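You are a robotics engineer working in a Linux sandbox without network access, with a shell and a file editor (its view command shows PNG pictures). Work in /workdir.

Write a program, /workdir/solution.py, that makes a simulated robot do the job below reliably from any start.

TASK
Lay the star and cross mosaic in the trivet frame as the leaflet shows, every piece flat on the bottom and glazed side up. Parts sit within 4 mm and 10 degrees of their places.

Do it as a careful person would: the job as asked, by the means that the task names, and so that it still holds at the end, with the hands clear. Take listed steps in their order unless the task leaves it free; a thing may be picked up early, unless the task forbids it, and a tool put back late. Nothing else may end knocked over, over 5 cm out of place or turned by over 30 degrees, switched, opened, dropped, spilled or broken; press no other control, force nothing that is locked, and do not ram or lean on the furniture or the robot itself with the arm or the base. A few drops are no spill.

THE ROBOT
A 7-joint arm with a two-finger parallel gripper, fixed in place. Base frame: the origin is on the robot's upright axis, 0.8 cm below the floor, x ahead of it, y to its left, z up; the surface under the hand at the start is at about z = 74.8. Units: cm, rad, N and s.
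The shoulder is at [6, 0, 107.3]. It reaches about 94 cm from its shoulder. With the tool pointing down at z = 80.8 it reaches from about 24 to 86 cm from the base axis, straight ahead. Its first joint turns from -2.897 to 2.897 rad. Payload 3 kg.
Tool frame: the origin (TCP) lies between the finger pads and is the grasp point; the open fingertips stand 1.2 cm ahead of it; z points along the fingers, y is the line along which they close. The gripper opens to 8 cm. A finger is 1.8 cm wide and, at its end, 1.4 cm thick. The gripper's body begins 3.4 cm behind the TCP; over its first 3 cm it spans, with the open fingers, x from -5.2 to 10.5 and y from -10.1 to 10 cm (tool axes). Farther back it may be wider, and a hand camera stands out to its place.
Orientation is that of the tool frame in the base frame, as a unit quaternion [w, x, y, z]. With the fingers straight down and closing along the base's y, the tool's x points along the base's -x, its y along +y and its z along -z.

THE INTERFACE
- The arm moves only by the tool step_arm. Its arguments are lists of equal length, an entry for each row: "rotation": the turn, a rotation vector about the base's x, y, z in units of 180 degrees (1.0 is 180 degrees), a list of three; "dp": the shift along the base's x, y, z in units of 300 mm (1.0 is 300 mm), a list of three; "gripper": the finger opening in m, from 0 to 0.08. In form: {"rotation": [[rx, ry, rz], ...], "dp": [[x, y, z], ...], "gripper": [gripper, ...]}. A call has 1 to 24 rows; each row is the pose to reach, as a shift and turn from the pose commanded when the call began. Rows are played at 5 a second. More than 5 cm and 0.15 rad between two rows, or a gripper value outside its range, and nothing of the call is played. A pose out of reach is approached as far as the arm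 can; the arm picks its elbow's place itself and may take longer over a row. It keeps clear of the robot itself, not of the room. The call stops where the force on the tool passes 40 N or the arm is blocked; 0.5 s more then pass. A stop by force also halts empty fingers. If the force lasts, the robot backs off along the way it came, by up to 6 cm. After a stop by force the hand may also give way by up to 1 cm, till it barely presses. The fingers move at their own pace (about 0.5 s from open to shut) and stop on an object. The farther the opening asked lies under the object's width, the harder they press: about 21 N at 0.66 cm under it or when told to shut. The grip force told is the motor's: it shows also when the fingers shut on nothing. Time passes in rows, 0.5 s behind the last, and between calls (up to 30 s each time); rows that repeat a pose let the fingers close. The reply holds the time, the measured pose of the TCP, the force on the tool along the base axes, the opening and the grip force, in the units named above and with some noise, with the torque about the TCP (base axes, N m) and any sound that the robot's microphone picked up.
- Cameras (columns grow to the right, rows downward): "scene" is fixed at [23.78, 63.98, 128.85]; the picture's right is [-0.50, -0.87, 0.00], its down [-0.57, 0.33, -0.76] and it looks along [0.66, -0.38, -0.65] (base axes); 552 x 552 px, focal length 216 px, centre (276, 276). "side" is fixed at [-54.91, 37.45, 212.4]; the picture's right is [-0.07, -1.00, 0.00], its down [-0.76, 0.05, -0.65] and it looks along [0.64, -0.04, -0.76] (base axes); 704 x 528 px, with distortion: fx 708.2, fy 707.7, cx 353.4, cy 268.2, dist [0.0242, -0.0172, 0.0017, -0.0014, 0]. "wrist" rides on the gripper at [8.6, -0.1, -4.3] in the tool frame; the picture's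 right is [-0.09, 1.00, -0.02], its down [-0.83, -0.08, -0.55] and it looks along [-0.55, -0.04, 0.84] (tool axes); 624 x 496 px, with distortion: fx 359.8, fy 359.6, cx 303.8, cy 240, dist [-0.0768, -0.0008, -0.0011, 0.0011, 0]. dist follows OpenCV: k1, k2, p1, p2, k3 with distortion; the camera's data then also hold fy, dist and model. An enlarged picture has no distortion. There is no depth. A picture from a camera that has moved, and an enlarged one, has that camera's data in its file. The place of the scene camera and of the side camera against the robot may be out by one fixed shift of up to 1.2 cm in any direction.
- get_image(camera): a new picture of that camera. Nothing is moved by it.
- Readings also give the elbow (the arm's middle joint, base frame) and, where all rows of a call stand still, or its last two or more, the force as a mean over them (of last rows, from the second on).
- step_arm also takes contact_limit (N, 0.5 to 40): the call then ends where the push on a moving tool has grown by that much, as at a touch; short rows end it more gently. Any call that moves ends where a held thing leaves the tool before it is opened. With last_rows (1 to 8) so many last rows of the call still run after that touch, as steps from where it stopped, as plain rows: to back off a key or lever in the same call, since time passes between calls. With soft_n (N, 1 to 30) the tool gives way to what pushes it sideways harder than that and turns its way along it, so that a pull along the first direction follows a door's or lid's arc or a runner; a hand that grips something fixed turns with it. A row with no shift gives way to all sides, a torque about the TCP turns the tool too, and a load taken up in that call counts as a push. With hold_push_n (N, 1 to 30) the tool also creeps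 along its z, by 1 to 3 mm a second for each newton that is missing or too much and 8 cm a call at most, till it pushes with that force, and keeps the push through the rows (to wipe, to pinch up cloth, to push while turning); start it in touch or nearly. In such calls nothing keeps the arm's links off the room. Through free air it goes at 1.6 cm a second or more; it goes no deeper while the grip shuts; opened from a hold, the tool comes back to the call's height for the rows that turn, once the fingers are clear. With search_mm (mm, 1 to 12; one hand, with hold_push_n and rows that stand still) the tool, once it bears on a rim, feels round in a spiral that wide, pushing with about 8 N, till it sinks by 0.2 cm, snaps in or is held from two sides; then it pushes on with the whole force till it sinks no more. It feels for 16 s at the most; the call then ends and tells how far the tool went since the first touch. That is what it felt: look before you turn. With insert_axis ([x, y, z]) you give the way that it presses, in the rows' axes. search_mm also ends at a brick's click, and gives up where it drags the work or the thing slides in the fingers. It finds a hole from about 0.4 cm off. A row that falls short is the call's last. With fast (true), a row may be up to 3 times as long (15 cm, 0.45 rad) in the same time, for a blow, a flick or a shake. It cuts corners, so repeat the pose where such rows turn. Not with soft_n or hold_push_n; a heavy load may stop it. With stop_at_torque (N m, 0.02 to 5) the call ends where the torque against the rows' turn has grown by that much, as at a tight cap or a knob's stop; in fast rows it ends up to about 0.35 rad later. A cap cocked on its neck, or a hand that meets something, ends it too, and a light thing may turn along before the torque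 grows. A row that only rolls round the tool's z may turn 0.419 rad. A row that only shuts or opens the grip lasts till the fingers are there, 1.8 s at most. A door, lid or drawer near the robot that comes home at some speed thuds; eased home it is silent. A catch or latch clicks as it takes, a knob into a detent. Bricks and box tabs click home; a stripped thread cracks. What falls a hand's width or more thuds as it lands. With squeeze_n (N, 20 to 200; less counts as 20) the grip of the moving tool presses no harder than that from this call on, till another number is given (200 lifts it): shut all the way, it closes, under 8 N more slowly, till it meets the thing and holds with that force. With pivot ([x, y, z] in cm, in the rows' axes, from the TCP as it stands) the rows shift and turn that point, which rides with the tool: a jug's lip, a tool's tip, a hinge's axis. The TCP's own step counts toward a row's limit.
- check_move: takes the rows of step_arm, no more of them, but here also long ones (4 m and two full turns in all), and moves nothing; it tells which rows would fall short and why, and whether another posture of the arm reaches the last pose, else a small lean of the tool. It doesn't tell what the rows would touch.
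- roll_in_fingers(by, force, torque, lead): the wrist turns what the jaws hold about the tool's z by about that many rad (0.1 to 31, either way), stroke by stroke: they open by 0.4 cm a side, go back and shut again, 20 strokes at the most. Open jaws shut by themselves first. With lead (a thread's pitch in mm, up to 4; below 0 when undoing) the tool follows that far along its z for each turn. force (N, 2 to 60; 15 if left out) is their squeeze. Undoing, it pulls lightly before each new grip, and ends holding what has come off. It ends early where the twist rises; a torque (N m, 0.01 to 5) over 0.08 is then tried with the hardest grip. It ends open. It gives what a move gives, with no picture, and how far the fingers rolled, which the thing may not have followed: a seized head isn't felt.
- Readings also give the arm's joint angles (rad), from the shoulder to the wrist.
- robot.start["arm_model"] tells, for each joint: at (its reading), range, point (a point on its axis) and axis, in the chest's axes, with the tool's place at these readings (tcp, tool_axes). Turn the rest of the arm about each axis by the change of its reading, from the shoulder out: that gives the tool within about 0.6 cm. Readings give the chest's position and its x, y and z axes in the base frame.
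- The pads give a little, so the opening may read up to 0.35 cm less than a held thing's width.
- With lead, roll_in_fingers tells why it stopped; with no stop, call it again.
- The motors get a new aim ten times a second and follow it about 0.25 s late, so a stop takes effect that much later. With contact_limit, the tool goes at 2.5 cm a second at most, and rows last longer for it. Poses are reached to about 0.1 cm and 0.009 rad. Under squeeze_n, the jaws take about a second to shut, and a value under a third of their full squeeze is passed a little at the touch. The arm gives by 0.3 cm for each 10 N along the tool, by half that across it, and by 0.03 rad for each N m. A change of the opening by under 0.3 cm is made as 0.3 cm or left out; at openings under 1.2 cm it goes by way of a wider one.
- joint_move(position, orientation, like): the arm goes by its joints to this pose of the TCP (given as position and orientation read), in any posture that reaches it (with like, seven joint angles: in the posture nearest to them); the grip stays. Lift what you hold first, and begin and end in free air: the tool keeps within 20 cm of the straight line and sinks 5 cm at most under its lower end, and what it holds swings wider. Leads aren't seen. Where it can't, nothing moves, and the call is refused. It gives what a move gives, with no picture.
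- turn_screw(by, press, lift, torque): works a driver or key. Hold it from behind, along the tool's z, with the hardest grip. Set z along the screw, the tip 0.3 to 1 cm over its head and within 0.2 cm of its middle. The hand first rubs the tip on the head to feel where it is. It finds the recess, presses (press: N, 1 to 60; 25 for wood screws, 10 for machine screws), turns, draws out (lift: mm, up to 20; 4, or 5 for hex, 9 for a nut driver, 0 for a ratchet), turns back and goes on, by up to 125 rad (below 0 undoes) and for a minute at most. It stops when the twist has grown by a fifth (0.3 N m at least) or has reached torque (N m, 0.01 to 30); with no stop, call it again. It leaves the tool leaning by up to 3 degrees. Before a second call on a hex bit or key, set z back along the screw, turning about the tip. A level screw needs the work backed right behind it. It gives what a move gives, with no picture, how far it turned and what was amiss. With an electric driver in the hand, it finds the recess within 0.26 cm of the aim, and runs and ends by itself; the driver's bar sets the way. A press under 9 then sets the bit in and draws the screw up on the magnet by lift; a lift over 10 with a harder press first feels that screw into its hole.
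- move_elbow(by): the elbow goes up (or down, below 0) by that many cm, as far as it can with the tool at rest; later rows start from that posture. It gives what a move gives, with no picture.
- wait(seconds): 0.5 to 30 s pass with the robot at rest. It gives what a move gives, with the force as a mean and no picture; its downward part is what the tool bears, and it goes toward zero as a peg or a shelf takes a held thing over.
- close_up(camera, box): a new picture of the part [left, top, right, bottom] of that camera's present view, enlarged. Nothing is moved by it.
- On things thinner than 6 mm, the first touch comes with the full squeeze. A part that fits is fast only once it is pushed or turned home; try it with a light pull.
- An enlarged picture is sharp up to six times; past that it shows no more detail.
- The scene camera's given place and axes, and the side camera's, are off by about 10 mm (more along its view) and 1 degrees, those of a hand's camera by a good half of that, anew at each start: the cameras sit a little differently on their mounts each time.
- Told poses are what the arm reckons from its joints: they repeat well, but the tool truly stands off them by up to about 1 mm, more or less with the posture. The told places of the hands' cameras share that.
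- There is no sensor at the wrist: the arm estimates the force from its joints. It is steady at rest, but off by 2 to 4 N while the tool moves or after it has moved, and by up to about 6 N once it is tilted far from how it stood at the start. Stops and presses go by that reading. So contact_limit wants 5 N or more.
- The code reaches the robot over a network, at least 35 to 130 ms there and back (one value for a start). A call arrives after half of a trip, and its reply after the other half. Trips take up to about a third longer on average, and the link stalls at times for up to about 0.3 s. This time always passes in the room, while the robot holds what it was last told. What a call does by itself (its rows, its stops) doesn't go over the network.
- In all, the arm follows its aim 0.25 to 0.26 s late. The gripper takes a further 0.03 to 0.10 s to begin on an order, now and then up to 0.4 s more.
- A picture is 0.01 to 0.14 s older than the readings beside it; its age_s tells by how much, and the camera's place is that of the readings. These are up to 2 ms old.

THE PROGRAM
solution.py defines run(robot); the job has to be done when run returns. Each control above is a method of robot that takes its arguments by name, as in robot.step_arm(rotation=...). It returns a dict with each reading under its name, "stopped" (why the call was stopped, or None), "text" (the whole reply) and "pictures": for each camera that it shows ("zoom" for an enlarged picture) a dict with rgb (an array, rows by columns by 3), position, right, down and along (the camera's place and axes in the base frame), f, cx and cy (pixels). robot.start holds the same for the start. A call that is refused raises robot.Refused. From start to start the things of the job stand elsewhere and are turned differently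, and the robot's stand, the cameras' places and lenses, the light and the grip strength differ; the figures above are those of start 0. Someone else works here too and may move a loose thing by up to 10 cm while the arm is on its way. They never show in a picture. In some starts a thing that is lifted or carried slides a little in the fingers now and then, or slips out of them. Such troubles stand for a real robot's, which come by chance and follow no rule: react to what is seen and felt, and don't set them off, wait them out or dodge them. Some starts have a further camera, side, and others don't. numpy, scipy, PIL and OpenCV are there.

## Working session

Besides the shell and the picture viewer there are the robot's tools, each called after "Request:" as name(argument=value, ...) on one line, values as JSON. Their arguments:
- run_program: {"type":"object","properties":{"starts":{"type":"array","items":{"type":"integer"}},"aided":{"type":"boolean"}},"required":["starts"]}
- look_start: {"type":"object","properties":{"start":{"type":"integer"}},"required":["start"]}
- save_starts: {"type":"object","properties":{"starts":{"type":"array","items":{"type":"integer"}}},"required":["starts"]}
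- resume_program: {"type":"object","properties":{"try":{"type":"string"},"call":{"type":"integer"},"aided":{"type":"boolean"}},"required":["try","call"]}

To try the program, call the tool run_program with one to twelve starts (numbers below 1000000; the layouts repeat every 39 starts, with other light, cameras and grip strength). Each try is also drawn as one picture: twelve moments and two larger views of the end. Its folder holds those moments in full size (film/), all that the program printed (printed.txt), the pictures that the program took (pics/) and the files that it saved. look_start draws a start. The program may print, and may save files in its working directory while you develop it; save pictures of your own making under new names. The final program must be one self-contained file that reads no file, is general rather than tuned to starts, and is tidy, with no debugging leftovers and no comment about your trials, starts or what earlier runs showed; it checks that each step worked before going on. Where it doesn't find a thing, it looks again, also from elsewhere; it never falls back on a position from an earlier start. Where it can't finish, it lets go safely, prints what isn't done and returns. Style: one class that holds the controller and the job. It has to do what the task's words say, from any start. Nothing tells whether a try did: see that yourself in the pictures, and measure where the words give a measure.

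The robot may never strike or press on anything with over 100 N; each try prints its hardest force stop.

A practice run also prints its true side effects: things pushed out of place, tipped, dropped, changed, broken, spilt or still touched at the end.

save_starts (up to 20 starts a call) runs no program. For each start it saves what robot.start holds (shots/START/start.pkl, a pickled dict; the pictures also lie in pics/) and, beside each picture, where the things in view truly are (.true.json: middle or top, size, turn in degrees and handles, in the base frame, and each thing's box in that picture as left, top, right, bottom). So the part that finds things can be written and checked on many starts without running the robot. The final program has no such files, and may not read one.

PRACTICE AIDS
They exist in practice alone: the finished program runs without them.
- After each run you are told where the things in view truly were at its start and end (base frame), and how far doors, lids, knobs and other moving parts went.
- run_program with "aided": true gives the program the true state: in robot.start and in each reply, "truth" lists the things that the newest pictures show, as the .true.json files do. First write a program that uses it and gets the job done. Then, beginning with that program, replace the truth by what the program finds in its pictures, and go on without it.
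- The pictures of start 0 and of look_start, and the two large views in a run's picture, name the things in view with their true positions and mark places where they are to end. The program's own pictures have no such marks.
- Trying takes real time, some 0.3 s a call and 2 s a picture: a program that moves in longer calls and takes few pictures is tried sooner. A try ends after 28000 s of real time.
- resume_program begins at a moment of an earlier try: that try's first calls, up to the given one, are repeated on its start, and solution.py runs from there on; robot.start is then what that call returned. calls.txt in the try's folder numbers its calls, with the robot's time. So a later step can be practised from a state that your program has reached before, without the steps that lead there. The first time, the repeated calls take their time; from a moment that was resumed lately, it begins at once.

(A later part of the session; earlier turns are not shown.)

```bash
cd /workdir && cat > dev/brief.sh <<'EOF'
#!/bin/bash
# brief.sh RUN [from] [to]
grep -v '   move\|   fit\|   snap\|set_fingers\| plan \|view_frame\|RES P\|locate_frame -> True\|measure_held -> True\|lower .*-> True\|fit_mount -> True' runs/$1/log.txt | sed 's/stopped in row [0-9]*: the force on the tool changed by as much as was asked.*along[^[]*/TOUCH /; s/ t0.0//g' | cut -c1-${W:-200} | sed -n "${2:-1},${3:-400}p"
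EOF
chmod +x dev/brief.sh; dev/brief.sh 016_start8 32 100
```

```text
 414.4 c305 lay <edge P(6.40 -0.00 0.80 y90.0)> P(6.40 -0.00 0.80 y90.0) -> True
 428.9 c315 take <edge P(13.99 43.58 73.66 y7.6)> <P(0.00 1.49 1.82 y-0.0) 2.78 0.50> -> True
 454.0 c334 lay <edge P(0.00 6.40 0.80 y180.0)> P(0.00 6.40 0.80 y180.0) -> True
 455.1 c336 inspect <corner P(6.40 -6.40 0.80 y90.0)> [view66] -> None RES None FIT [-0.05  1.15  0.    0.    0.   -0.  ] [1.] [0.63]
 461.2 c342 inspect <edge P(-6.40 0.00 0.80 y-90.0)> [view67, view68] -> None RES None FIT [ 0.36  0.42 -0.83  0.63 -0.16  0.05] [1. 1.] [0.68 0.7 ]
 461.2 c342 notice_tumbled [view67, view68] corner [53.41 26.87 73.64] -> None []
 461.2 c342 notice_tumbled [view67, view68] edge [53.41 26.87 73.64] -> None [<edge P(48.40 30.15 74.35 y-123.2 t3.7)>]
 461.2 c342 review [corner] -> None
 472.6 c349 take <edge P(48.46 30.20 74.37 y-123.8 t3.0)> <P(1.91 -0.00 1.82 y-90.0) 1.58 0.00> -> True
 489.0 c365 lay <edge P(-6.40 0.00 0.80 y-90.0)> P(-6.40 0.00 0.80 y-90.0) -> True
 503.0 c375 take <blue star P(71.06 21.43 73.66 y15.8)> <P(0.00 -0.00 1.82 y112.5) 5.15 0.00> -> True
 520.7 c391 lay <blue star P(3.20 3.20 0.80 y0.0)> P(3.20 3.20 0.80 y135.0) -> True
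 536.1 c399 slide <edge P(0.00 6.40 0.80 y180.0)> P(56.64 32.07 74.42 y146.6) P(56.72 31.87 74.42 y146.3) -> True
 551.5 c409 take <blue star P(22.77 27.53 73.66 y-1.0)> <P(0.00 -0.00 1.82 y-157.5) 5.15 0.00> -> True
 569.3 c425 lay <blue star P(-3.20 -3.20 0.80 y0.0)> P(-3.20 -3.20 0.80 y45.0) -> True
 583.3 c435 take <yellow star P(64.43 -1.15 73.66 y26.4)> <P(0.00 -0.00 1.82 y-157.5) 5.15 0.00> -> True
 601.0 c451 lay <yellow star P(3.20 -3.20 0.80 y0.0)> P(3.20 -3.20 0.80 y45.0) -> True
 602.1 c453 inspect <edge P(0.00 -6.40 0.80 y0.0)> [view89] -> None RES None FIT [ 0.22  0.18  0.    0.    0.   -0.03] [1.] [0.63]
 608.3 c459 inspect <corner P(6.40 6.40 0.80 y180.0)> [view90, view91] -> None RES None FIT [ 1.36  0.65  1.19  0.53 -0.49  0.02] [1. 1.] [0.71 0.97]
 608.3 c459 inspect <edge P(6.40 -0.00 0.80 y90.0)> [view90, view91] -> None RES None FIT [-0.07 -0.77  2.69 -0.46 -0.01 -0.09] [1. 1.] [0.99 0.99]
 608.3 c459 notice_tumbled [view90, view91] corner [53.4  26.86 73.64] -> None [<corner P(61.48 28.51 74.65 y147.0 t5.2)>]
 608.3 c459 notice_tumbled [view90, view91] edge [53.4  26.86 73.64] -> None [<edge P(58.49 23.46 74.68 y55.8 t4.1)>]
 608.3 c459 review [edge] -> None
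 622.1 c466 note_mishap S(60.11 29.26 76.91 y147.1 l5.6 r4.3) -> None
 625.2 c468 take <corner P(61.67 28.56 74.56 y146.7 t7.0)> <P(1.91 -0.44 1.82 y180.0) 0.70 0.00> -> False
 633.8 c476 inspect <edge P(0.00 -6.40 0.80 y0.0)> [view93, view94] -> None RES None FIT [-0.04  0.36  2.29 -0.41  0.15 -0.04] [1. 1.] [0.95 1.  ]
 633.8 c476 notice_tumbled [view93, view94] corner [53.42 26.89 73.65] -> None []
 633.8 c476 notice_tumbled [view93, view94] edge [53.42 26.89 73.65] -> None [<edge P(58.49 23.46 74.68 y55.8 t4.1)>, <edge P(50.08 21.91 74.60 y-34.1 t2.4)>]
 633.8 c476 review [corner] -> None
 633.8 c476 look_for corner [60.52 28.3  75.85] -> None
 633.8 c476 roomier_place <edge P(58.49 23.46 74.68 y55.8 t4.1)> -> P(63.85 18.96 74.68 y55.8 t4.1)
 653.7 c483 slide <edge P(58.49 23.46 74.68 y55.8 t4.1)> P(58.49 23.46 74.68 y55.8 t4.1) P(63.85 18.96 74.68 y55.8 t4.1) -> True
 659.7 c489 inspect <edge P(0.00 -6.40 0.80 y0.0)> [view95, view96] -> None RES None FIT [ 0.28  0.23  3.13 -0.55 -0.06  0.01] [1. 1.] [0.99 1.  ]
 659.7 c489 inspect <edge P(6.40 -0.00 0.80 y90.0)> [view95, view96] -> None RES None FIT [ 0.45 -0.03  0.19  1.14 -0.25  0.04] [1. 1.] [0.73 0.8 ]
 659.7 c489 notice_tumbled [view95, view96] edge [53.43 26.91 73.66] -> None [<edge P(50.12 21.85 74.79 y-33.2 t6.1)>, <edge P(58.43 23.57 75.05 y56.3 t2.7)>]
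 659.7 c489 review [edge] -> None
 666.7 c495 notice_tumbled [view97, view98] edge [62.93 19.58 74.86] -> None [<edge P(50.12 21.85 74.79 y-33.2 t6.1)>, <edge P(58.42 23.50 74.41 y56.2 t5.0)>]
 666.7 c495 look_for edge [62.93 19.58 75.73] -> None
 666.7 c495 roomier_place <edge P(50.12 21.85 74.79 y-33.2 t6.1)> -> P(50.08 21.87 74.41 y-33.9)
 678.1 c501 slide <edge P(50.12 21.85 74.79 y-33.2 t6.1)> P(50.12 21.85 74.79 y-33.2 t6.1) P(50.08 21.87 74.41 y-33.9) -> True
 684.0 c507 inspect <edge P(6.40 -0.00 0.80 y90.0)> [view99, view100] -> None RES None FIT [ 0.42 -0.09  0.01  1.02 -0.32  0.06] [1. 1.] [0.79 0.85]
 684.0 c507 notice_tumbled [view99, view100] edge [53.43 26.89 73.66] -> None [<edge P(58.52 23.52 74.38 y56.2 t3.2)>]
 684.0 c507 review [edge] -> None
 684.0 c507 look_for edge [50.66 22.73 75.54] -> None
 684.0 c507 roomier_place <edge P(58.52 23.52 74.38 y56.2 t3.2)> -> P(58.45 23.54 74.42 y56.3)
 695.3 c511 !! STOP S(57.70 24.05 76.69 y64.9 l0.0 r0.0) at S(57.70 24.01 76.79 y65.0 l-0.1 r0.1) TOUCH [1.90, 0.30, 0.10] []
 698.4 c513 slide <edge P(58.52 23.52 74.38 y56.2 t3.2)> P(58.52 23.52 74.38 y56.2 t3.2) P(58.45 23.54 74.42 y56.3) -> True
 704.3 c519 inspect <edge P(0.00 -6.40 0.80 y0.0)> [view101, view102] -> None RES None FIT [ 0.61 -0.87 -1.52 -0.54 -0.01 -0.01] [1. 1.] [0.86 0.51]
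 704.3 c519 inspect <blue star P(-3.20 -3.20 0.80 y0.0)> [view101, view102] -> None RES None FIT [ 0.54 -0.48  2.4   0.26 -0.11 -0.08] [1. 1.] [0.72 0.94]
 704.3 c519 inspect <yellow star P(-3.20 3.20 0.80 y0.0)> [view101, view102] -> None RES None FIT [-1.25  0.1   1.45  0.35 -0.36  0.04] [1. 1.] [0.56 0.52]
 704.3 c519 notice_tumbled [view101, view102] star [53.39 26.88 73.66] -> None [<yellow star P(61.54 6.74 73.66 y41.5)>, <blue star P(49.23 25.97 74.65 y10.9 t1.6)>]
 704.3 c519 notice_tumbled [view101, view102] edge [53.39 26.88 73.66] -> None []
 704.3 c519 review [edge] -> None
 704.3 c519 look_for edge [57.59 24.12 75.55] -> None
 704.3 c519 roomier_place <blue star P(49.23 25.97 74.65 y10.9 t1.6)> -> P(49.21 26.04 74.41 y11.3)
 718.0 c525 slide <blue star P(49.23 25.97 74.65 y10.9 t1.6)> P(49.23 25.97 74.65 y10.9 t1.6) P(49.21 26.04 74.41 y11.3) -> True
 723.9 c531 inspect <edge P(6.40 -0.00 0.80 y90.0)> [view103, view104] -> None RES None FIT [-0.68 -1.21  2.82 -0.89  0.34 -0.13] [1. 1.] [0.97 0.97]
 723.9 c531 inspect <blue star P(-3.20 -3.20 0.80 y0.0)> [view103, view104] -> None RES None FIT [ 0.19 -0.54  1.5   0.43 -0.12 -0.16] [1. 1.] [0.7  0.96]
 723.9 c531 inspect <yellow star P(-3.20 3.20 0.80 y0.0)> [view103, view104] -> None RES None FIT [-1.31 -0.22  1.22  0.35 -0.48 -0.  ] [1. 1.] [0.55 0.56]
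 723.9 c531 notice_tumbled [view103, view104] star [53.42 26.9  73.65] -> None [<yellow star P(61.54 6.74 73.66 y41.5)>, <blue star P(49.23 26.00 74.55 y10.4 t2.6)>]
 723.9 c531 notice_tumbled [view103, view104] edge [53.42 26.9  73.65] -> None [<edge P(58.51 23.45 74.64 y55.8 t4.3)>]
 723.9 c531 review [star] -> None
 723.9 c531 look_for star [49.21 26.04 75.55] -> None
 723.9 c531 roomier_place <edge P(58.51 23.45 74.64 y55.8 t4.3)> -> P(58.45 23.55 74.41 y56.3)
 736.4 c537 slide <edge P(58.51 23.45 74.64 y55.8 t4.3)> P(58.51 23.45 74.64 y55.8 t4.3) P(58.45 23.55 74.41 y56.3) -> True
 742.3 c543 inspect <edge P(0.00 -6.40 0.80 y0.0)> [view105, view106] -> None RES None FIT [ 0.61 -1.13 -1.67 -0.73 -0.    0.01] [1. 1.] [0.86 0.5 ]
 742.3 c543 inspect <edge P(-6.40 0.00 0.80 y-90.0)> [view105, view106] -> None RES None FIT [-0.44 -0.08  2.23 -0.14  0.26  0.05] [1. 1.] [0.89 1.  ]
 742.3 c543 notice_tumbled [view105, view106] edge [53.39 26.88 73.65] -> None [<edge P(48.38 30.27 74.63 y-123.4 t1.8)>, <edge P(50.00 21.78 76.09 y-33.8 t32.6)>]
 742.3 c543 review [edge] -> None
```

```bash
cd /workdir && python3 dev/show.py 016_start8 2 1.3 90 91 101 102 && cat dev/lib.py | head -60
```

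```text
import glob,pickle,time,json,sys
for _f in sorted(glob.glob('/workdir/dev/parts/[a-y]_*.py')): exec(compile(open(_f).read(),_f,'exec'))
STARTS=[1,3,5,7,12,20,22,28,29,31,36,37]
def load(n): return pickle.load(open(f'/workdir/runs/007_start{n}/log.pkl','rb'))
def pic(o): return list(o['pictures'].values())[0]
def truth(n): return json.load(open(f'/workdir/shots/{n%39}/pics/000_scene.true.json'))['things']
def true_frame(T):
    t=[t for t in T if t['name']=='trivet frame'][0]; s=t['size'][1]/22.4; y=t['yaw']*DEG
    c=np.array(t['centre'][:2])+turned([0,3.5*s],y); return c[0],c[1],t['foot_top_z'][0],y,s
def true_pieces(T,s):
    out=[]
    for t in T:
        if t['name'].endswith(' piece') and t['name'].split()[0] in OUTLINE:
            k=t['name'].split()[0]; y=t['yaw']*DEG
            c=np.array(t['centre'][:2])-turned(np.array({'edge':(0,1.58),'corner':(1.53,1.53)}.get(k,(0,0)))*s,y); out.append((k,c[0],c[1],y))
    return out
def draw(im,view,kind,pose,k=1,reach=0.1,off=(0,0),sight=None):
    tc=np.linalg.inv(view.pose)@pose; e=find_edges(sight or sight_of(view,kind),tc,reach); px=to_pixels(view,carried(tc,e.points))
    for p,t,w,s in zip(px,e.targets,e.weights,e.shown):
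        if w>0.3: cv2.circle(im,tuple(int(v) for v in np.round(((t-off+.5)*k-.5)*16)),16,(0,255,0),-1,16,4)
        if np.abs(p).max()<3000: cv2.circle(im,tuple(int(v) for v in np.round(((p-off+.5)*k-.5)*16)),10,(0,0,255) if s else (255,0,0),-1,16,4)
def sheet(ims,nc,name='/workdir/dev/m.png'):
    ims=list(ims)
    while len(ims)%nc: ims.append(ims[0]*0)
    cv2.imwrite(name,np.vstack([np.hstack(ims[k:k+nc]) for k in range(0,len(ims),nc)]))
np.set_printoptions(precision=3,suppress=True,linewidth=200)
def calib(n,L,verbose=False):
    F=true_frame(truth(n))
    views=[make_view(pic(o),np.eye(4)) for o in L if o['tag']=='calib']
    loc=[]
    for v in views:
        f=match_outline(v,'frame',F[:2],24,F[2]+1.5,np.arange(0.86,1.17,0.025),0.25,0.3)[0]
        P=lambda d: np.linalg.inv(v.pose)@level_pose(f[1]+d[0],f[2]+d[1],F[2],f[3]+d[2],f[4]+d[3])
        d,seen,ag=fit_edges([sight_of(v,'frame')],lambda d:[P(d)],[1,1,.1,.05],[.6,.4,.25]); loc.append(P(d))
    model=lambda d:[np.linalg.inv(v.told@offset_pose(d[:6]))@level_pose(f[1]+d[6],f[2]+d[7],F[2]+d[8],f[3]+d[9],f[4]+d[10]) for v in views]
    spread=np.array([.5,.5,.5,.01,.01,.01,2,2,.03,.1,.1])
    from scipy.optimize import least_squares
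    C=at_height(WELL,RIM)
    d0=least_squares(lambda d:np.r_[np.concatenate([(to_pixels(v,carried(a,C))-to_pixels(v,carried(b,C))).ravel() for v,a,b in zip(views,model(d*spread),loc)]),d],np.zeros(11)).x*spread
    d,seen,ag=fit_edges([sight_of(v,'frame') for v in views],lambda d:model(d0+d),spread,[.25,.2,.15,.15]); d+=d0
    pose=level_pose(f[1]+d[6],f[2]+d[7],F[2]+d[8],f[3]+d[9],f[4]+d[10]); corr=offset_pose(d[:6])
    if verbose: print(n,d[:3],d[3:6]/DEG,'err',pose[:3,3]-F[:3],'%.1f %.3f'%(wrapped(yaw_of(pose)-F[3])/DEG,(f[4]+d[10])/F[4]),ag.round(2))
    return corr,pose,f[4]+d[10]
def regress(items,classify,names,prior,psig):
    A=[];b=[];W=[];n=len(items);K=2*len(names)
    for i,(v,kind,pose,reach) in enumerate(items):
        tc=np.linalg.inv(v.pose)@pose; e=find_edges(sight_of(v,kind),tc,reach); P,ways,_=visible_edges(kind,np.linalg.inv(tc)[:3,3],True)
        N=at_height(turned(ways[:,:2],-np.pi/2),0); cl=classify(P,N,np.linalg.inv(tc)[:3,3])
        f=lambda Q,T=tc:((to_pixels(v,carried(T,Q))-e.targets)*e.normals).sum(1)/e.per_cm
        r=f(P); J=np.zeros((len(P),K+6*n)); ar=np.arange(len(P))
        J[ar,2*cl]=(f(P+1e-3*N)-r)/1e-3; J[ar,2*cl+1]=(f(P+[0,0,1e-3])-r)/1e-3
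        for k in range(6): J[:,K+6*i+k]=(f(P,tc@offset_pose(np.eye(6)[k]*1e-4))-r)/1e-4
        A.append(J);b.append(r);W.append(e.weights)
    A=np.vstack(A);b=np.concatenate(b);W=np.concatenate(W); x=np.zeros(A.shape[1]); Pr=np.diag(1/np.r_[prior,np.tile(psig,n)]**2)
    for c in [.1,.05,.03,.02,.02,.02]:
        w=W/(1+((b+A@x)/c)**2)**2/.03**2; H=(A.T*w)@A+Pr; x=-np.linalg.solve(H,(A.T*w)@b)
    sd=np.sqrt(np.diag(np.linalg.inv(H)))
    for k,nm in enumerate(names): print('  ',nm,'dn,dz',x[2*k:2*k+2],'+-',sd[2*k:2*k+2])
    print('   mad',np.median(np.abs((b+A@x)[W>.5])).round(4)); return x[K:].reshape(-1,6)
```

View /workdir/dev/m.png

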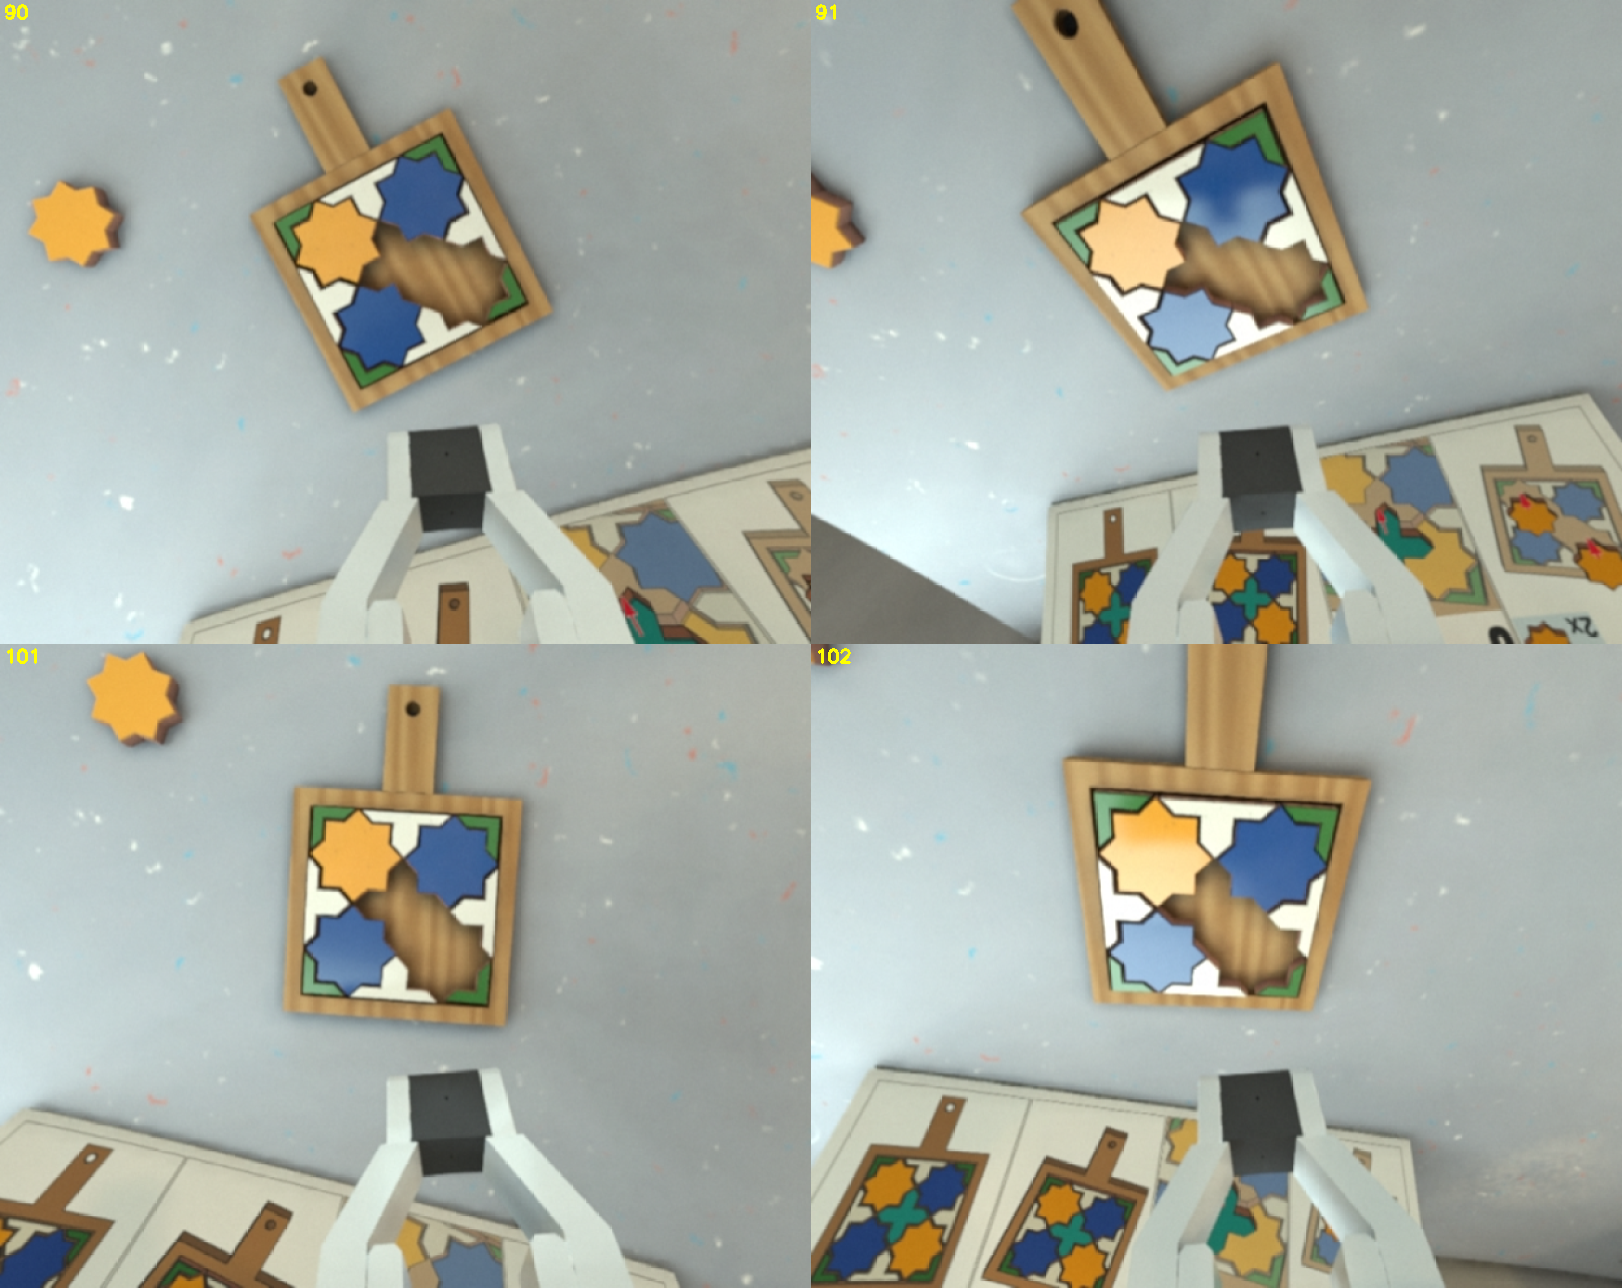

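```bash
cd /workdir && for s in 1 3 7; do echo == $s; W=170 dev/brief.sh 016_start$s 1 400 | grep -v 'lay .*True\|take .*True' | sed -n 5,34p; done; grep -h SOUND runs/01[3-6]*/log.txt | cut -c1-200 | head
```

```text
== 1
  78.7 c54 survey -> None 13 blblcococococrededededyeye [0.80, 1.45, 1.38, 0.65] 1345
 146.9 c96 note_mishap S(58.42 19.89 76.75 y77.6 l0.0 r0.0) -> None
 149.9 c98 take <corner P(58.48 17.83 74.79 y77.6)> <P(2.01 -0.50 1.96 y180.0) 0.78 0.00> -> False
 161.4 c106 notice_tumbled [view23, view24] corner [57.67 19.09 75.99] -> None [<corner P(33.79 44.66 74.79 y30.5)>, <corner P(75.86 -2.31 74.79 y11.8)>, <corner P(63.04 
 161.4 c106 look_for corner [57.67 19.09 76.06] -> None
 243.6 c166 slide <corner P(-6.40 -6.40 0.80 y0.0)> P(64.30 33.10 75.68 y-21.7) P(64.06 33.14 75.68 y-23.9) -> True
 290.2 c201 slide <corner P(6.40 6.40 0.80 y180.0)> P(81.66 40.15 75.65 y157.7) P(81.99 39.99 75.65 y156.0) -> True
 302.6 c209 slide <corner P(-6.40 6.40 0.80 y-90.0)> P(69.62 45.32 75.64 y-113.5) P(69.62 45.57 75.64 y-114.1) -> True
 339.8 c239 inspect <corner P(6.40 -6.40 0.80 y90.0)> [view47] -> None RES None FIT [-0.73  0.44  0.    0.    0.    0.04] [1.] [0.66]
 347.1 c245 inspect <corner P(6.40 -6.40 0.80 y90.0)> [view48, view49] -> None RES None FIT [-0.44  0.13  2.07 -0.43 -0.82  0.07] [1. 1.] [0.98 0.98]
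 347.1 c245 inspect <corner P(6.40 6.40 0.80 y180.0)> [view48, view49] -> None RES None FIT [ 0.88  1.08 -0.16  1.38 -0.1   0.14] [1. 1.] [1. 1.]
 347.1 c245 notice_tumbled [view48, view49] corner [73.07 36.54 74.82] -> None [<corner P(81.89 39.89 75.63 y156.6 t9.8)>, <corner P(76.53 27.47 76.04 y66.4 t6.3)>]
 347.1 c245 review [corner] -> None
 359.5 c252 resting_place -> P(58.75 44.70 74.79 y75.0)
 373.5 c260 put_down -> None
 390.4 c271 notice_tumbled [view52, view53] corner [58.76 46.65 75.99] -> None [<corner P(81.89 39.89 75.63 y156.6 t9.8)>, <corner P(58.83 44.58 75.25 y75.5 t9.8)>]
 390.4 c271 look_for corner S(58.76 46.65 85.48 y75.5 l6.5 r-0.1) -> None
 390.4 c271 roomier_place <corner P(81.89 39.89 75.63 y156.6 t9.8)> -> P(81.99 39.98 75.69 y156.1)
 414.3 c283 slide <corner P(81.89 39.89 75.63 y156.6 t9.8)> P(81.89 39.89 75.63 y156.6 t9.8) P(81.99 39.98 75.69 y156.1) -> True
 421.5 c289 inspect <corner P(6.40 -6.40 0.80 y90.0)> [view54, view55] -> None RES None FIT [-1.48 -2.16 -3.43 -0.23 -0.35  0.12] [1. 1.] [0.61 0.67]
 421.5 c289 inspect <corner P(6.40 6.40 0.80 y180.0)> [view54, view55] -> None RES None FIT [ 1.91  0.77 -0.35  1.1  -0.87  0.17] [1. 1.] [1. 1.]
 421.5 c289 notice_tumbled [view54, view55] corner [73.06 36.54 74.81] -> None [<corner P(58.83 44.58 75.25 y75.5 t9.8)>, <corner P(81.74 39.95 75.52 y156.5 t11.2)>]
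 421.5 c289 review [corner] -> None
 427.9 c295 notice_tumbled [view56, view57] corner [80.59 39.44 75.99] -> None [<corner P(58.83 44.58 75.25 y75.5 t9.8)>, <corner P(81.94 40.15 75.56 y156.8 t5.8)>]
 427.9 c295 look_for corner [80.59 39.44 76.96] -> None
 427.9 c295 roomier_place <corner P(81.94 40.15 75.56 y156.8 t5.8)> -> P(82.01 39.98 75.66 y156.0)
 436.4 c299 !! STOP S(80.74 39.55 78.30 y207.9 l-32.0 r-0.0) at S(80.69 39.49 78.40 y207.9 l-31.8 r0.1) TOUCH [0.20, -4.70, 0.90] []
 439.6 c301 slide <corner P(81.94 40.15 75.56 y156.8 t5.8)> P(81.94 40.15 75.56 y156.8 t5.8) P(82.01 39.98 75.66 y156.0) -> True
 445.3 c307 inspect <corner P(6.40 -6.40 0.80 y90.0)> [view58, view59] -> None RES None FIT [-1.18 -2.2  -3.69 -0.2  -0.5   0.17] [1. 1.] [0.59 0.78]
 445.3 c307 inspect <corner P(-6.40 6.40 0.80 y-90.0)> [view58, view59] -> None RES None FIT [-0.36  1.2   0.86  0.56  0.05 -0.12] [1. 1.] [0.98 1.  ]
== 3
  69.4 c52 survey -> None 13 blblcococococrededededyeye [1.30, 0.88, 0.81, 1.38] 1165
 154.6 c115 slide <corner P(6.40 -6.40 0.80 y90.0)> P(71.81 10.07 74.44 y36.8) P(71.83 10.25 74.44 y36.4) -> True
 199.6 c151 slide <corner P(-6.40 -6.40 0.80 y0.0)> P(63.72 20.89 74.44 y-53.4) P(63.98 20.88 74.44 y-53.5) -> True
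 239.4 c185 slide <corner P(-6.40 6.40 0.80 y-90.0)> P(74.81 28.63 74.45 y-142.7) P(74.60 28.71 74.45 y-143.5) -> True
 279.5 c216 inspect <edge P(0.00 -6.40 0.80 y0.0)> [view43] -> None RES None FIT [ 0.53 -0.25  0.    0.    0.   -0.06] [1.] [0.67]
 286.2 c222 inspect <corner P(6.40 6.40 0.80 y180.0)> [view44, view45] -> None RES None FIT [ 0.69 -1.32  0.47 -0.64 -0.85  0.24] [1. 1.] [0.98 0.95]
 286.2 c222 inspect <edge P(6.40 -0.00 0.80 y90.0)> [view44, view45] -> None RES None FIT [ 0.92  1.22  2.76  0.57 -0.48  0.2 ] [1. 1.] [0.58 0.36]
 286.2 c222 inspect <edge P(0.00 6.40 0.80 y180.0)> [view44, view45] -> None RES None FIT [ 0.96 -1.19 -2.51  0.9   0.14 -0.03] [1. 1.] [0.53 0.64]
 286.2 c222 inspect <edge P(-6.40 0.00 0.80 y-90.0)> [view44, view45] -> None RES None FIT [-0.03  2.94 -4.97  4.74 -0.01  0.02] [1. 1.] [0.45 0.61]
 286.2 c222 notice_tumbled [view44, view45] corner [73.18 19.56 73.59] -> None [<corner P(82.47 18.35 74.43 y128.4 t8.1)>]
 286.2 c222 notice_tumbled [view44, view45] edge [73.18 19.56 73.59] -> None [<edge P(67.54 38.40 73.61 y176.5)>, <edge P(52.78 39.95 73.61 y29.0)>, <edge P(90.80 13.00 7
 286.2 c222 review [edge] -> None
 323.8 c253 slide <corner P(6.40 6.40 0.80 y180.0)> P(82.08 18.17 74.44 y125.3) P(82.48 18.11 74.44 y126.5) -> True
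 361.1 c282 inspect <edge P(-6.40 0.00 0.80 y-90.0)> [view56] -> None RES None FIT [-0.21 -0.5   0.    0.    0.   -0.04] [1.] [0.63]
 367.4 c288 inspect <edge P(0.00 -6.40 0.80 y0.0)> [view57, view58] -> None RES None FIT [ 0.76  0.1   3.32 -0.85 -0.13 -0.01] [1. 1.] [0.97 0.95]
 367.4 c288 inspect <edge P(6.40 -0.00 0.80 y90.0)> [view57, view58] -> None RES None FIT [-1.8  -2.22 -4.3   0.02  0.02 -0.02] [1. 1.] [0.46 0.63]
 367.4 c288 inspect <edge P(0.00 6.40 0.80 y180.0)> [view57, view58] -> None RES None FIT [ 0.71 -1.96 -2.71  0.09  0.07 -0.01] [1. 1.] [0.64 0.51]
 367.4 c288 inspect <edge P(-6.40 0.00 0.80 y-90.0)> [view57, view58] -> None RES None FIT [ 0.75 -1.61  1.3  -1.44 -0.56  0.16] [1. 1.] [0.87 0.63]
 367.4 c288 notice_tumbled [view57, view58] edge [73.25 19.5  73.59] -> None [<edge P(67.37 38.37 73.61 y176.8)>, <edge P(90.91 12.93 73.61 y-80.9)>, <edge P(67.97 15.50 
 367.4 c288 review [edge] -> None
 393.1 c307 !! STOP S(69.54 16.79 76.42 y37.1 l-5.0 r-0.1) at S(69.55 16.76 76.60 y37.1 l-4.9 r-0.2) TOUCH [0.40, -0.60, 3.10] []
 399.8 c315 inspect <edge P(0.00 -6.40 0.80 y0.0)> [view63] -> None RES None FIT [0.57 0.35 0.   0.   0.   0.13] [1.] [0.64]
 406.7 c321 inspect <edge P(0.00 -6.40 0.80 y0.0)> [view64, view65] -> None RES None FIT [ 1.74  0.35  3.28 -1.17 -0.3   0.21] [1. 1.] [0.9  0.62]
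 406.7 c321 inspect <edge P(6.40 -0.00 0.80 y90.0)> [view64, view65] -> None RES None FIT [ 5.24  1.4   4.46  0.09 -1.21  0.52] [1. 1.] [0.55 0.38]
 406.7 c321 inspect <edge P(0.00 6.40 0.80 y180.0)> [view64, view65] -> None RES None FIT [-0.99 -2.23 -3.56  0.1  -0.03  0.  ] [1. 1.] [0.51 0.62]
 406.7 c321 inspect <edge P(-6.40 0.00 0.80 y-90.0)> [view64, view65] -> None RES None FIT [-0.31 -1.29  0.89 -1.17 -0.   -0.01] [1. 1.] [0.64 0.86]
 406.7 c321 notice_tumbled [view64, view65] edge [73.21 19.54 73.6 ] -> None [<edge P(67.37 38.37 73.61 y176.8)>, <edge P(90.83 12.95 73.61 y-81.0)>, <edge P(68.01 15.47 
 406.7 c321 review [edge] -> None
 418.7 c328 resting_place -> P(57.01 29.43 73.61 y-60.0)
 431.4 c336 put_down -> None
== 7
  73.2 c53 survey -> None 13 blblcococococrededededyeye [0.76, 1.05, 0.94, 0.70] 1315
  95.2 c63 note_mishap S(52.64 57.58 75.03 y2.3 l0.0 r0.0) -> None
  98.2 c65 take <corner P(50.68 57.03 73.12 y2.3)> <P(1.97 -0.48 1.91 y180.0) 0.75 0.00> -> False
 105.7 c72 notice_tumbled [view17, view18] corner [51.66 58.09 74.32] -> None [<corner P(29.79 40.76 73.12 y-51.0)>, <corner P(53.96 11.86 73.12 y120.3)>, <corner P(64.84
 105.7 c72 look_for corner [51.66 58.09 74.34] -> None
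 150.1 c105 slide <corner P(6.40 -6.40 0.80 y90.0)> P(62.46 26.34 73.90 y40.4) P(62.24 26.18 73.90 y40.3) -> True
 383.3 c283 slide <corner P(-6.40 6.40 0.80 y-90.0)> P(63.88 44.42 73.94 y-139.7) P(63.76 44.61 73.94 y-139.7) -> True
 384.4 c285 roomier_place <edge P(91.19 17.01 73.12 y-54.5)> -> P(84.61 14.62 73.12 y-54.5)
 414.4 c296 slide <edge P(91.19 17.01 73.12 y-54.5)> P(91.19 17.01 73.12 y-54.5) P(84.61 14.62 73.12 y-54.5) -> True
 419.8 c302 notice_tumbled [view56, view57] edge [85.53 15.27 74.32] -> None [<edge P(84.47 14.77 73.12 y-54.5)>]
 419.8 c302 look_for edge [85.53 15.27 74.34] -> None
 461.9 c327 !! STOP S(66.45 38.35 75.81 y220.4 l5.9 r0.0) at S(66.48 38.34 75.86 y220.4 l6.0 r-0.0) TOUCH [0.50, -1.60, 1.30] []
 479.2 c341 slide <corner P(6.40 6.40 0.80 y180.0)> P(72.02 34.60 73.92 y130.4) P(72.21 34.69 73.92 y130.3) -> True
 496.5 c352 !! STOP S(25.62 53.94 78.40 y45.1 l0.0 r-0.0) at S(25.57 53.96 77.43 y45.2 l0.0 r0.0) stopped in row 5: the held thing left the tool; the commanded pose is no
 497.6 c353 take <blue star P(25.62 53.94 73.12 y22.6)> <P(0.00 -0.00 1.91 y-157.5) 5.51 0.00> -> False
 504.4 c360 locate_frame -> False P(63.02 35.44 73.09 y-49.7)
 504.4 c360 notice_tumbled [view65, view66] star [25.62 53.94 74.32] -> None [<yellow star P(59.83 8.85 73.12 y25.1)>, <blue star P(76.77 11.79 73.12 y23.1)>, <yellow sta
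 504.4 c360 look_for star [25.62 53.94 74.34] -> None
 577.7 c416 inspect <blue star P(3.20 3.20 0.80 y0.0)> [view76] -> None RES None FIT [-1.39  2.87  0.    0.    0.   -0.26] [1.] [0.69]
 584.9 c422 inspect <edge P(0.00 -6.40 0.80 y0.0)> [view77, view78] -> None RES None FIT [ 0.92 -0.19  2.4  -0.59 -0.08  0.04] [1. 1.] [1. 1.]
 584.9 c422 inspect <edge P(6.40 -0.00 0.80 y90.0)> [view77, view78] -> None RES None FIT [ 0.02 -0.21  1.52 -0.29 -0.04  0.03] [1. 1.] [0.9  0.49]
 584.9 c422 inspect <yellow star P(-3.20 3.20 0.80 y0.0)> [view77, view78] -> None RES None FIT [-1.55 -1.12  0.78  0.56  0.22 -0.15] [1. 1.] [0.5  0.59]
 584.9 c422 inspect <yellow star P(3.20 -3.20 0.80 y0.0)> [view77, view78] -> None RES None FIT [ 1.28 -0.12  3.54  0.18  1.03  0.2 ] [1. 1.] [0.55 0.46]
 584.9 c422 notice_tumbled [view77, view78] edge [63.02 35.39 73.1 ] -> None [<edge P(58.09 31.07 74.18 y-49.3 t4.2)>, <edge P(67.29 30.30 73.86 y40.3 t1.8)>]
 584.9 c422 notice_tumbled [view77, view78] star [63.02 35.39 73.1 ] -> None [<yellow star P(59.83 8.85 73.12 y25.1)>, <yellow star P(40.49 39.54 73.12 y-2.3)>]
 584.9 c422 review [star] -> None
 594.6 c426 take <edge P(57.98 31.08 74.17 y-49.6 t3.6)> <P(-0.42 -1.61 1.84 y180.0 t35.0) 3.01 12.27> -> False
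 601.8 c433 inspect <corner P(6.40 6.40 0.80 y180.0)> [view80, view81] -> None RES None FIT [ 1.19 -0.84  0.45 -0.46 -0.82 -0.11] [1. 1.] [0.92 0.95]
 601.8 c433 inspect <edge P(0.00 -6.40 0.80 y0.0)> [view80, view81] -> None RES None FIT [ 0.25  0.19  2.29 -0.19 -0.14 -0.  ] [1. 1.] [0.76 1.  ]
 601.8 c433 notice_tumbled [view80, view81] corner [63.01 35.36 73.11] -> None [<corner P(72.11 34.66 73.91 y128.7 t5.9)>]
```

```bash
cd /workdir && grep -H "left the tool" runs/*/log.txt | cut -c1-190; grep -c "left the tool" runs/0*/calls.txt | grep -v ':0'; grep -H '!! STOP' runs/016_start1/log.txt | grep -v 'changed by as much' | cut -c1-300; sed -n '/^ 496.5/,/^ 578/p' runs/016_start7/log.txt | cut -c1-210 | tail -52
```

```text
runs/016_start1/log.txt:2366.8 c1528 !! STOP S(67.07 54.57 80.23 y72.3 l10.0 r0.0) at S(67.08 54.54 80.25 y72.4 l10.0 r0.1) stopped in row 6: the held thing left the tool; the commanded pose
runs/016_start7/log.txt: 496.5 c352 !! STOP S(25.62 53.94 78.40 y45.1 l0.0 r-0.0) at S(25.57 53.96 77.43 y45.2 l0.0 r0.0) stopped in row 5: the held thing left the tool; the commanded pose i
runs/016_start1/log.txt: 601.1 c415 !! STOP S(65.49 34.59 78.09 y64.8 l1.3 r13.5) at S(65.58 34.61 78.22 y65.1 l1.4 r13.5) stopped in row 1: the force on the tool passed its limit at 40 N (the readings are from after the stop); the commanded pose is now the measured one [-1.30, -3.10, 1.90] []
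runs/016_start1/log.txt:2366.8 c1528 !! STOP S(67.07 54.57 80.23 y72.3 l10.0 r0.0) at S(67.08 54.54 80.25 y72.4 l10.0 r0.1) stopped in row 6: the held thing left the tool; the commanded pose is now the measured one [-0.90, -2.90, -0.60] []
1196.1 c822    move S(70.73 34.75 76.92 y128.2 l0.0 r0.0) err [-0.08  0.33 -0.43] [0.08 0.1  0.05] gap 0.00 F [1.10, 0.00, -0.10] j [0.66, 1.01, -0.23]
1197.9 c823    move S(70.73 34.75 76.40 y128.2 l0.0 r0.0) err [-0.08  0.43 -0.03] [0.08 0.1  0.05] gap 0.00 F [-0.80, -1.80, 5.70] j [0.66, 1.02, -0.22]
1198.7 c824    move S(70.77 34.73 76.40 y127.6 l0.0 r0.0) err [-0.6   0.62 -0.03] [0.2  0.1  0.05] gap 0.00 F [1.10, -0.50, 1.00] j [0.66, 1.02, -0.22]
1201.0 c825    move S(70.77 34.73 83.40 y127.6 l0.0 r0.0) err [-0.3  -0.18 -0.33] [0.2  0.1  0.05] gap 0.00 F [0.30, -0.30, -0.90] j [0.69, 0.89, -0.26]
1201.0 c825 slide <corner P(72.12 34.77 74.01 y130.9 t6.0)> P(72.12 34.77 74.01 y130.9 t6.0) P(72.21 34.61 73.96 y130.3 t0.0) -> True
1202.8 c826    move S(59.17 42.42 90.84 y127.6 l-36.0 r0.0) err [ 0.71 -0.46 -0.21] [ 0.02  0.09 -0.14] gap 0.00 F [1.30, -0.60, -0.90] j [1.31, 0.76, -0.63]
1202.8 c827    move_elbow [1.02, 0.67, -0.26, 1.59, -0.53, 1.06, -1.12]
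1205.2 c829    snap view156
1205.2 c829    fit frame [-0.15  0.34 -0.06  0.    0.    0.01] [0.61] [0.99]
1205.2 c829 locate_frame -> True P(63.02 35.40 73.13 y-49.6 t0.0)
1205.2 c829 view_frame -> view156
1207.1 c830    move S(63.92 36.00 89.84 y127.6 l-6.0 r0.0) err [-0.29 -0.4  -0.03] [ 0.01 -0.1  -0.32] gap 0.00 F [0.30, -1.30, -0.20] j [0.62, 0.59, -0.06]
1208.2 c832    snap view157
1208.2 c832 inspect <corner P(-6.40 -6.40 0.80 y0.0 t0.0)> [view156, view157] -> None RES P(-0.03 0.01 -0.00 y-0.7 t0.0) FIT [-0.33  0.06 -0.6   0.15  0.44 -0.12] [1. 1.] [0.77 0.92]
1208.2 c832 inspect <corner P(6.40 -6.40 0.80 y90.0 t0.0)> [view156, view157] -> None RES P(-0.05 -0.11 -0.00 y0.0 t0.0) FIT [-0.5  -1.1   0.78 -0.03 -0.04  0.01] [1. 1.] [1.   0.74]
1208.2 c832 inspect <corner P(6.40 6.40 0.80 y180.0 t0.0)> [view156, view157] -> None RES P(0.06 -0.03 -0.00 y-0.4 t0.0) FIT [ 0.57 -0.25 -0.98 -0.05 -0.49 -0.07] [1. 1.] [0.98 0.89]
1208.2 c832 inspect <corner P(-6.40 6.40 0.80 y-90.0 t0.0)> [view156, view157] -> None RES P(0.05 0.00 -0.00 y0.2 t0.0) FIT [ 0.47  0.02 -0.73  0.27 -0.06  0.04] [1. 1.] [1.  0.9]
1208.2 c832 inspect <edge P(0.00 -6.40 0.80 y0.0 t0.0)> [view156, view157] -> None RES P(0.02 -0.06 -0.00 y0.5 t0.0) FIT [ 0.21 -0.59  2.46 -0.65 -0.    0.08] [1. 1.] [1. 1.]
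1208.2 c832 inspect <edge P(6.40 -0.00 0.80 y90.0 t0.0)> [view156, view157] -> None RES P(0.06 -0.02 -0.00 y-0.1 t0.0) FIT [ 0.57 -0.16  1.23 -0.21  0.05 -0.02] [1. 1.] [1.   0.57]
1208.2 c832 inspect <edge P(0.00 6.40 0.80 y180.0 t0.0)> [view156, view157] -> None RES P(-0.01 -0.15 -0.00 y-0.5 t0.0) FIT [-0.11 -1.47  1.45 -0.28 -0.06 -0.1 ] [1. 1.] [1.   0.96]
1208.2 c832 inspect <edge P(-6.40 0.00 0.80 y-90.0 t0.0)> [view156, view157] -> None RES P(-0.02 -0.07 -0.00 y0.1 t0.0) FIT [-0.23 -0.65  0.32 -0.26 -0.07  0.02] [1. 1.] [0.97 1.  ]
1208.2 c832 inspect <blue star P(3.20 3.20 0.80 y0.0 t0.0)> [view156, view157] -> None RES P(-0.08 0.06 -0.00 y-0.1 t0.0) FIT [-0.81  0.6   0.7   0.04  0.34 -0.01] [1. 1.] [1.   0.88]
1208.2 c832 inspect <blue star P(-3.20 -3.20 0.80 y0.0 t0.0)> [view156, view157] -> None RES P(-0.01 -0.01 -0.00 y0.0 t0.0) FIT [-0.13 -0.12  0.84 -0.08  0.09  0.01] [1. 1.] [0.98 0.79]
1208.2 c832 inspect <yellow star P(-3.20 3.20 0.80 y0.0 t0.0)> [view156, view157] -> None RES P(0.01 0.02 -0.00 y0.4 t0.0) FIT [ 0.08  0.24  0.75 -0.02  0.15  0.06] [1. 1.] [0.91 0.68]
1208.2 c832 inspect <yellow star P(3.20 -3.20 0.80 y0.0 t0.0)> [view156, view157] -> None RES P(0.04 -0.04 -0.00 y-0.1 t0.0) FIT [ 0.42 -0.37  0.91 -0.15  0.04 -0.01] [1. 1.] [0.75 0.81]
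1208.2 c832 inspect <cross P(0.00 0.00 0.80 y0.0 t0.0)> [view156, view157] -> None RES P(-0.02 0.04 -0.00 y0.1 t0.0) FIT [-0.15  0.37  1.07  0.11  0.08  0.02] [1. 1.] [0.77 0.76]
1208.2 c832 notice_tumbled [view156, view157] corner [63.02 35.4  73.13] -> None [<corner P(63.62 44.65 73.90 y-138.2 t5.0)>]
1208.2 c832 review [corner] -> None
1208.2 c832 look_for corner [70.77 34.73 75.18] -> None
1211.8 c833    move S(59.19 42.45 90.83 y127.6 l-36.0 r0.0) err [ 0.75 -0.7   0.35] [ 0.05 -0.11 -0.23] gap 0.00 F [0.80, 0.00, -0.20] j [1.01, 0.67, -0.24]
1212.9 c835    snap view158
1212.9 c835    fit frame [-0.34 -0.23 -0.05  0.    0.   -0.01] [0.57] [1.]
1212.9 c835 locate_frame -> True P(62.98 35.41 73.13 y-49.7 t0.0)
1212.9 c835 view_frame -> view158
1214.8 c836    move S(63.88 36.01 89.84 y127.6 l-6.0 r0.0) err [-0.19  0.09  0.02] [ 0.09 -0.05  0.09] gap 0.00 F [-0.10, -0.60, -0.70] j [0.61, 0.59, -0.04]
1215.8 c838    snap view159
1215.8 c838 inspect <corner P(-6.40 -6.40 0.80 y0.0 t0.0)> [view158, view159] -> None RES P(-0.01 -0.03 -0.00 y-0.0 t0.0) FIT [-0.14 -0.29 -0.94  0.01  0.38 -0.01] [1. 1.] [0.76 0.94]
1215.8 c838 inspect <corner P(6.40 -6.40 0.80 y90.0 t0.0)> [view158, view159] -> None RES P(-0.05 -0.13 -0.00 y0.1 t0.0) FIT [-0.55 -1.29 -0.61 -0.05 -0.32  0.02] [1. 1.] [1.   0.82]
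1215.8 c838 inspect <corner P(6.40 6.40 0.80 y180.0 t0.0)> [view158, view159] -> None RES P(0.12 -0.07 -0.00 y0.7 t0.0) FIT [ 1.17 -0.72 -0.32 -0.36 -0.83  0.1 ] [1. 1.] [0.98 0.87]
1215.8 c838 inspect <corner P(-6.40 6.40 0.80 y-90.0 t0.0)> [view158, view159] -> None RES P(0.02 -0.09 -0.00 y0.5 t0.0) FIT [ 0.23 -0.9  -0.86 -0.49 -0.14  0.09] [1. 1.] [1.   0.98]
1215.8 c838 inspect <edge P(0.00 -6.40 0.80 y0.0 t0.0)> [view158, view159] -> None RES P(0.02 -0.05 -0.00 y0.2 t0.0) FIT [ 0.18 -0.54  1.77 -0.58  0.07  0.04] [1. 1.] [1. 1.]
1215.8 c838 inspect <edge P(6.40 -0.00 0.80 y90.0 t0.0)> [view158, view159] -> None RES P(0.08 -0.01 -0.00 y-0.1 t0.0) FIT [ 0.81 -0.08  0.54  0.08  0.02 -0.01] [1. 1.] [0.91 0.49]
1215.8 c838 inspect <edge P(0.00 6.40 0.80 y180.0 t0.0)> [view158, view159] -> None RES P(-0.01 -0.16 -0.00 y-0.6 t0.0) FIT [-0.14 -1.61  1.3  -0.3  -0.11 -0.1 ] [1. 1.] [0.98 0.94]
1215.8 c838 inspect <edge P(-6.40 0.00 0.80 y-90.0 t0.0)> [view158, view159] -> None RES P(-0.07 -0.06 -0.00 y-0.1 t0.0) FIT [-0.68 -0.64  0.12 -0.25  0.   -0.01] [1. 1.] [0.77 0.97]
1215.8 c838 inspect <blue star P(3.20 3.20 0.80 y0.0 t0.0)> [view158, view159] -> None RES P(-0.07 0.08 -0.00 y0.0 t0.0) FIT [-0.72  0.82  0.61  0.11  0.28  0.  ] [1. 1.] [1.   0.89]
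1215.8 c838 inspect <blue star P(-3.20 -3.20 0.80 y0.0 t0.0)> [view158, view159] -> None RES P(-0.01 -0.00 -0.00 y0.0 t0.0) FIT [-0.06 -0.04  0.63 -0.09  0.13  0.  ] [1. 1.] [0.97 0.87]
1215.8 c838 inspect <yellow star P(-3.20 3.20 0.80 y0.0 t0.0)> [view158, view159] -> None RES P(-0.01 0.08 -0.00 y0.6 t0.0) FIT [-0.12  0.82 -0.04  0.23  0.48  0.1 ] [1. 1.] [0.85 0.71]
1215.8 c838 inspect <yellow star P(3.20 -3.20 0.80 y0.0 t0.0)> [view158, view159] -> None RES P(0.06 -0.04 -0.00 y0.1 t0.0) FIT [ 0.55 -0.41  0.59 -0.34  0.14  0.01] [1. 1.] [0.76 0.87]
1215.8 c838 inspect <cross P(0.00 0.00 0.80 y0.0 t0.0)> [view158, view159] -> None RES P(-0.03 0.06 -0.00 y0.0 t0.0) FIT [-0.29  0.65  0.5   0.13  0.22  0.  ] [1. 1.] [0.78 0.76]
1215.8 c838 review -> None
1217.5 c839    move S(63.88 36.01 89.84 y127.6 l-6.0 r0.0) err [-0.29  0.19  0.02] [ 0.09 -0.05  0.09] gap 0.00 F [0.00, -0.50, -0.70] j [0.61, 0.59, -0.04]
1217.5 c839 SCORE [[1.3, 0.3, 0.0], [1.2, 0.3, 1.0], [2.2, 0.3, 1.0], [1.5, 0.3, 1.0], [0.8, 0.3, 1.0], [1.3, 0.3, 1.0], [1.7, 0.3, 0.0], [0.8, 0.3, 1.0], [2.1, 0.3, 0.0], [0.4, 0.3, 0.0], [1.1, 0.3, 0.0], [0.7
```

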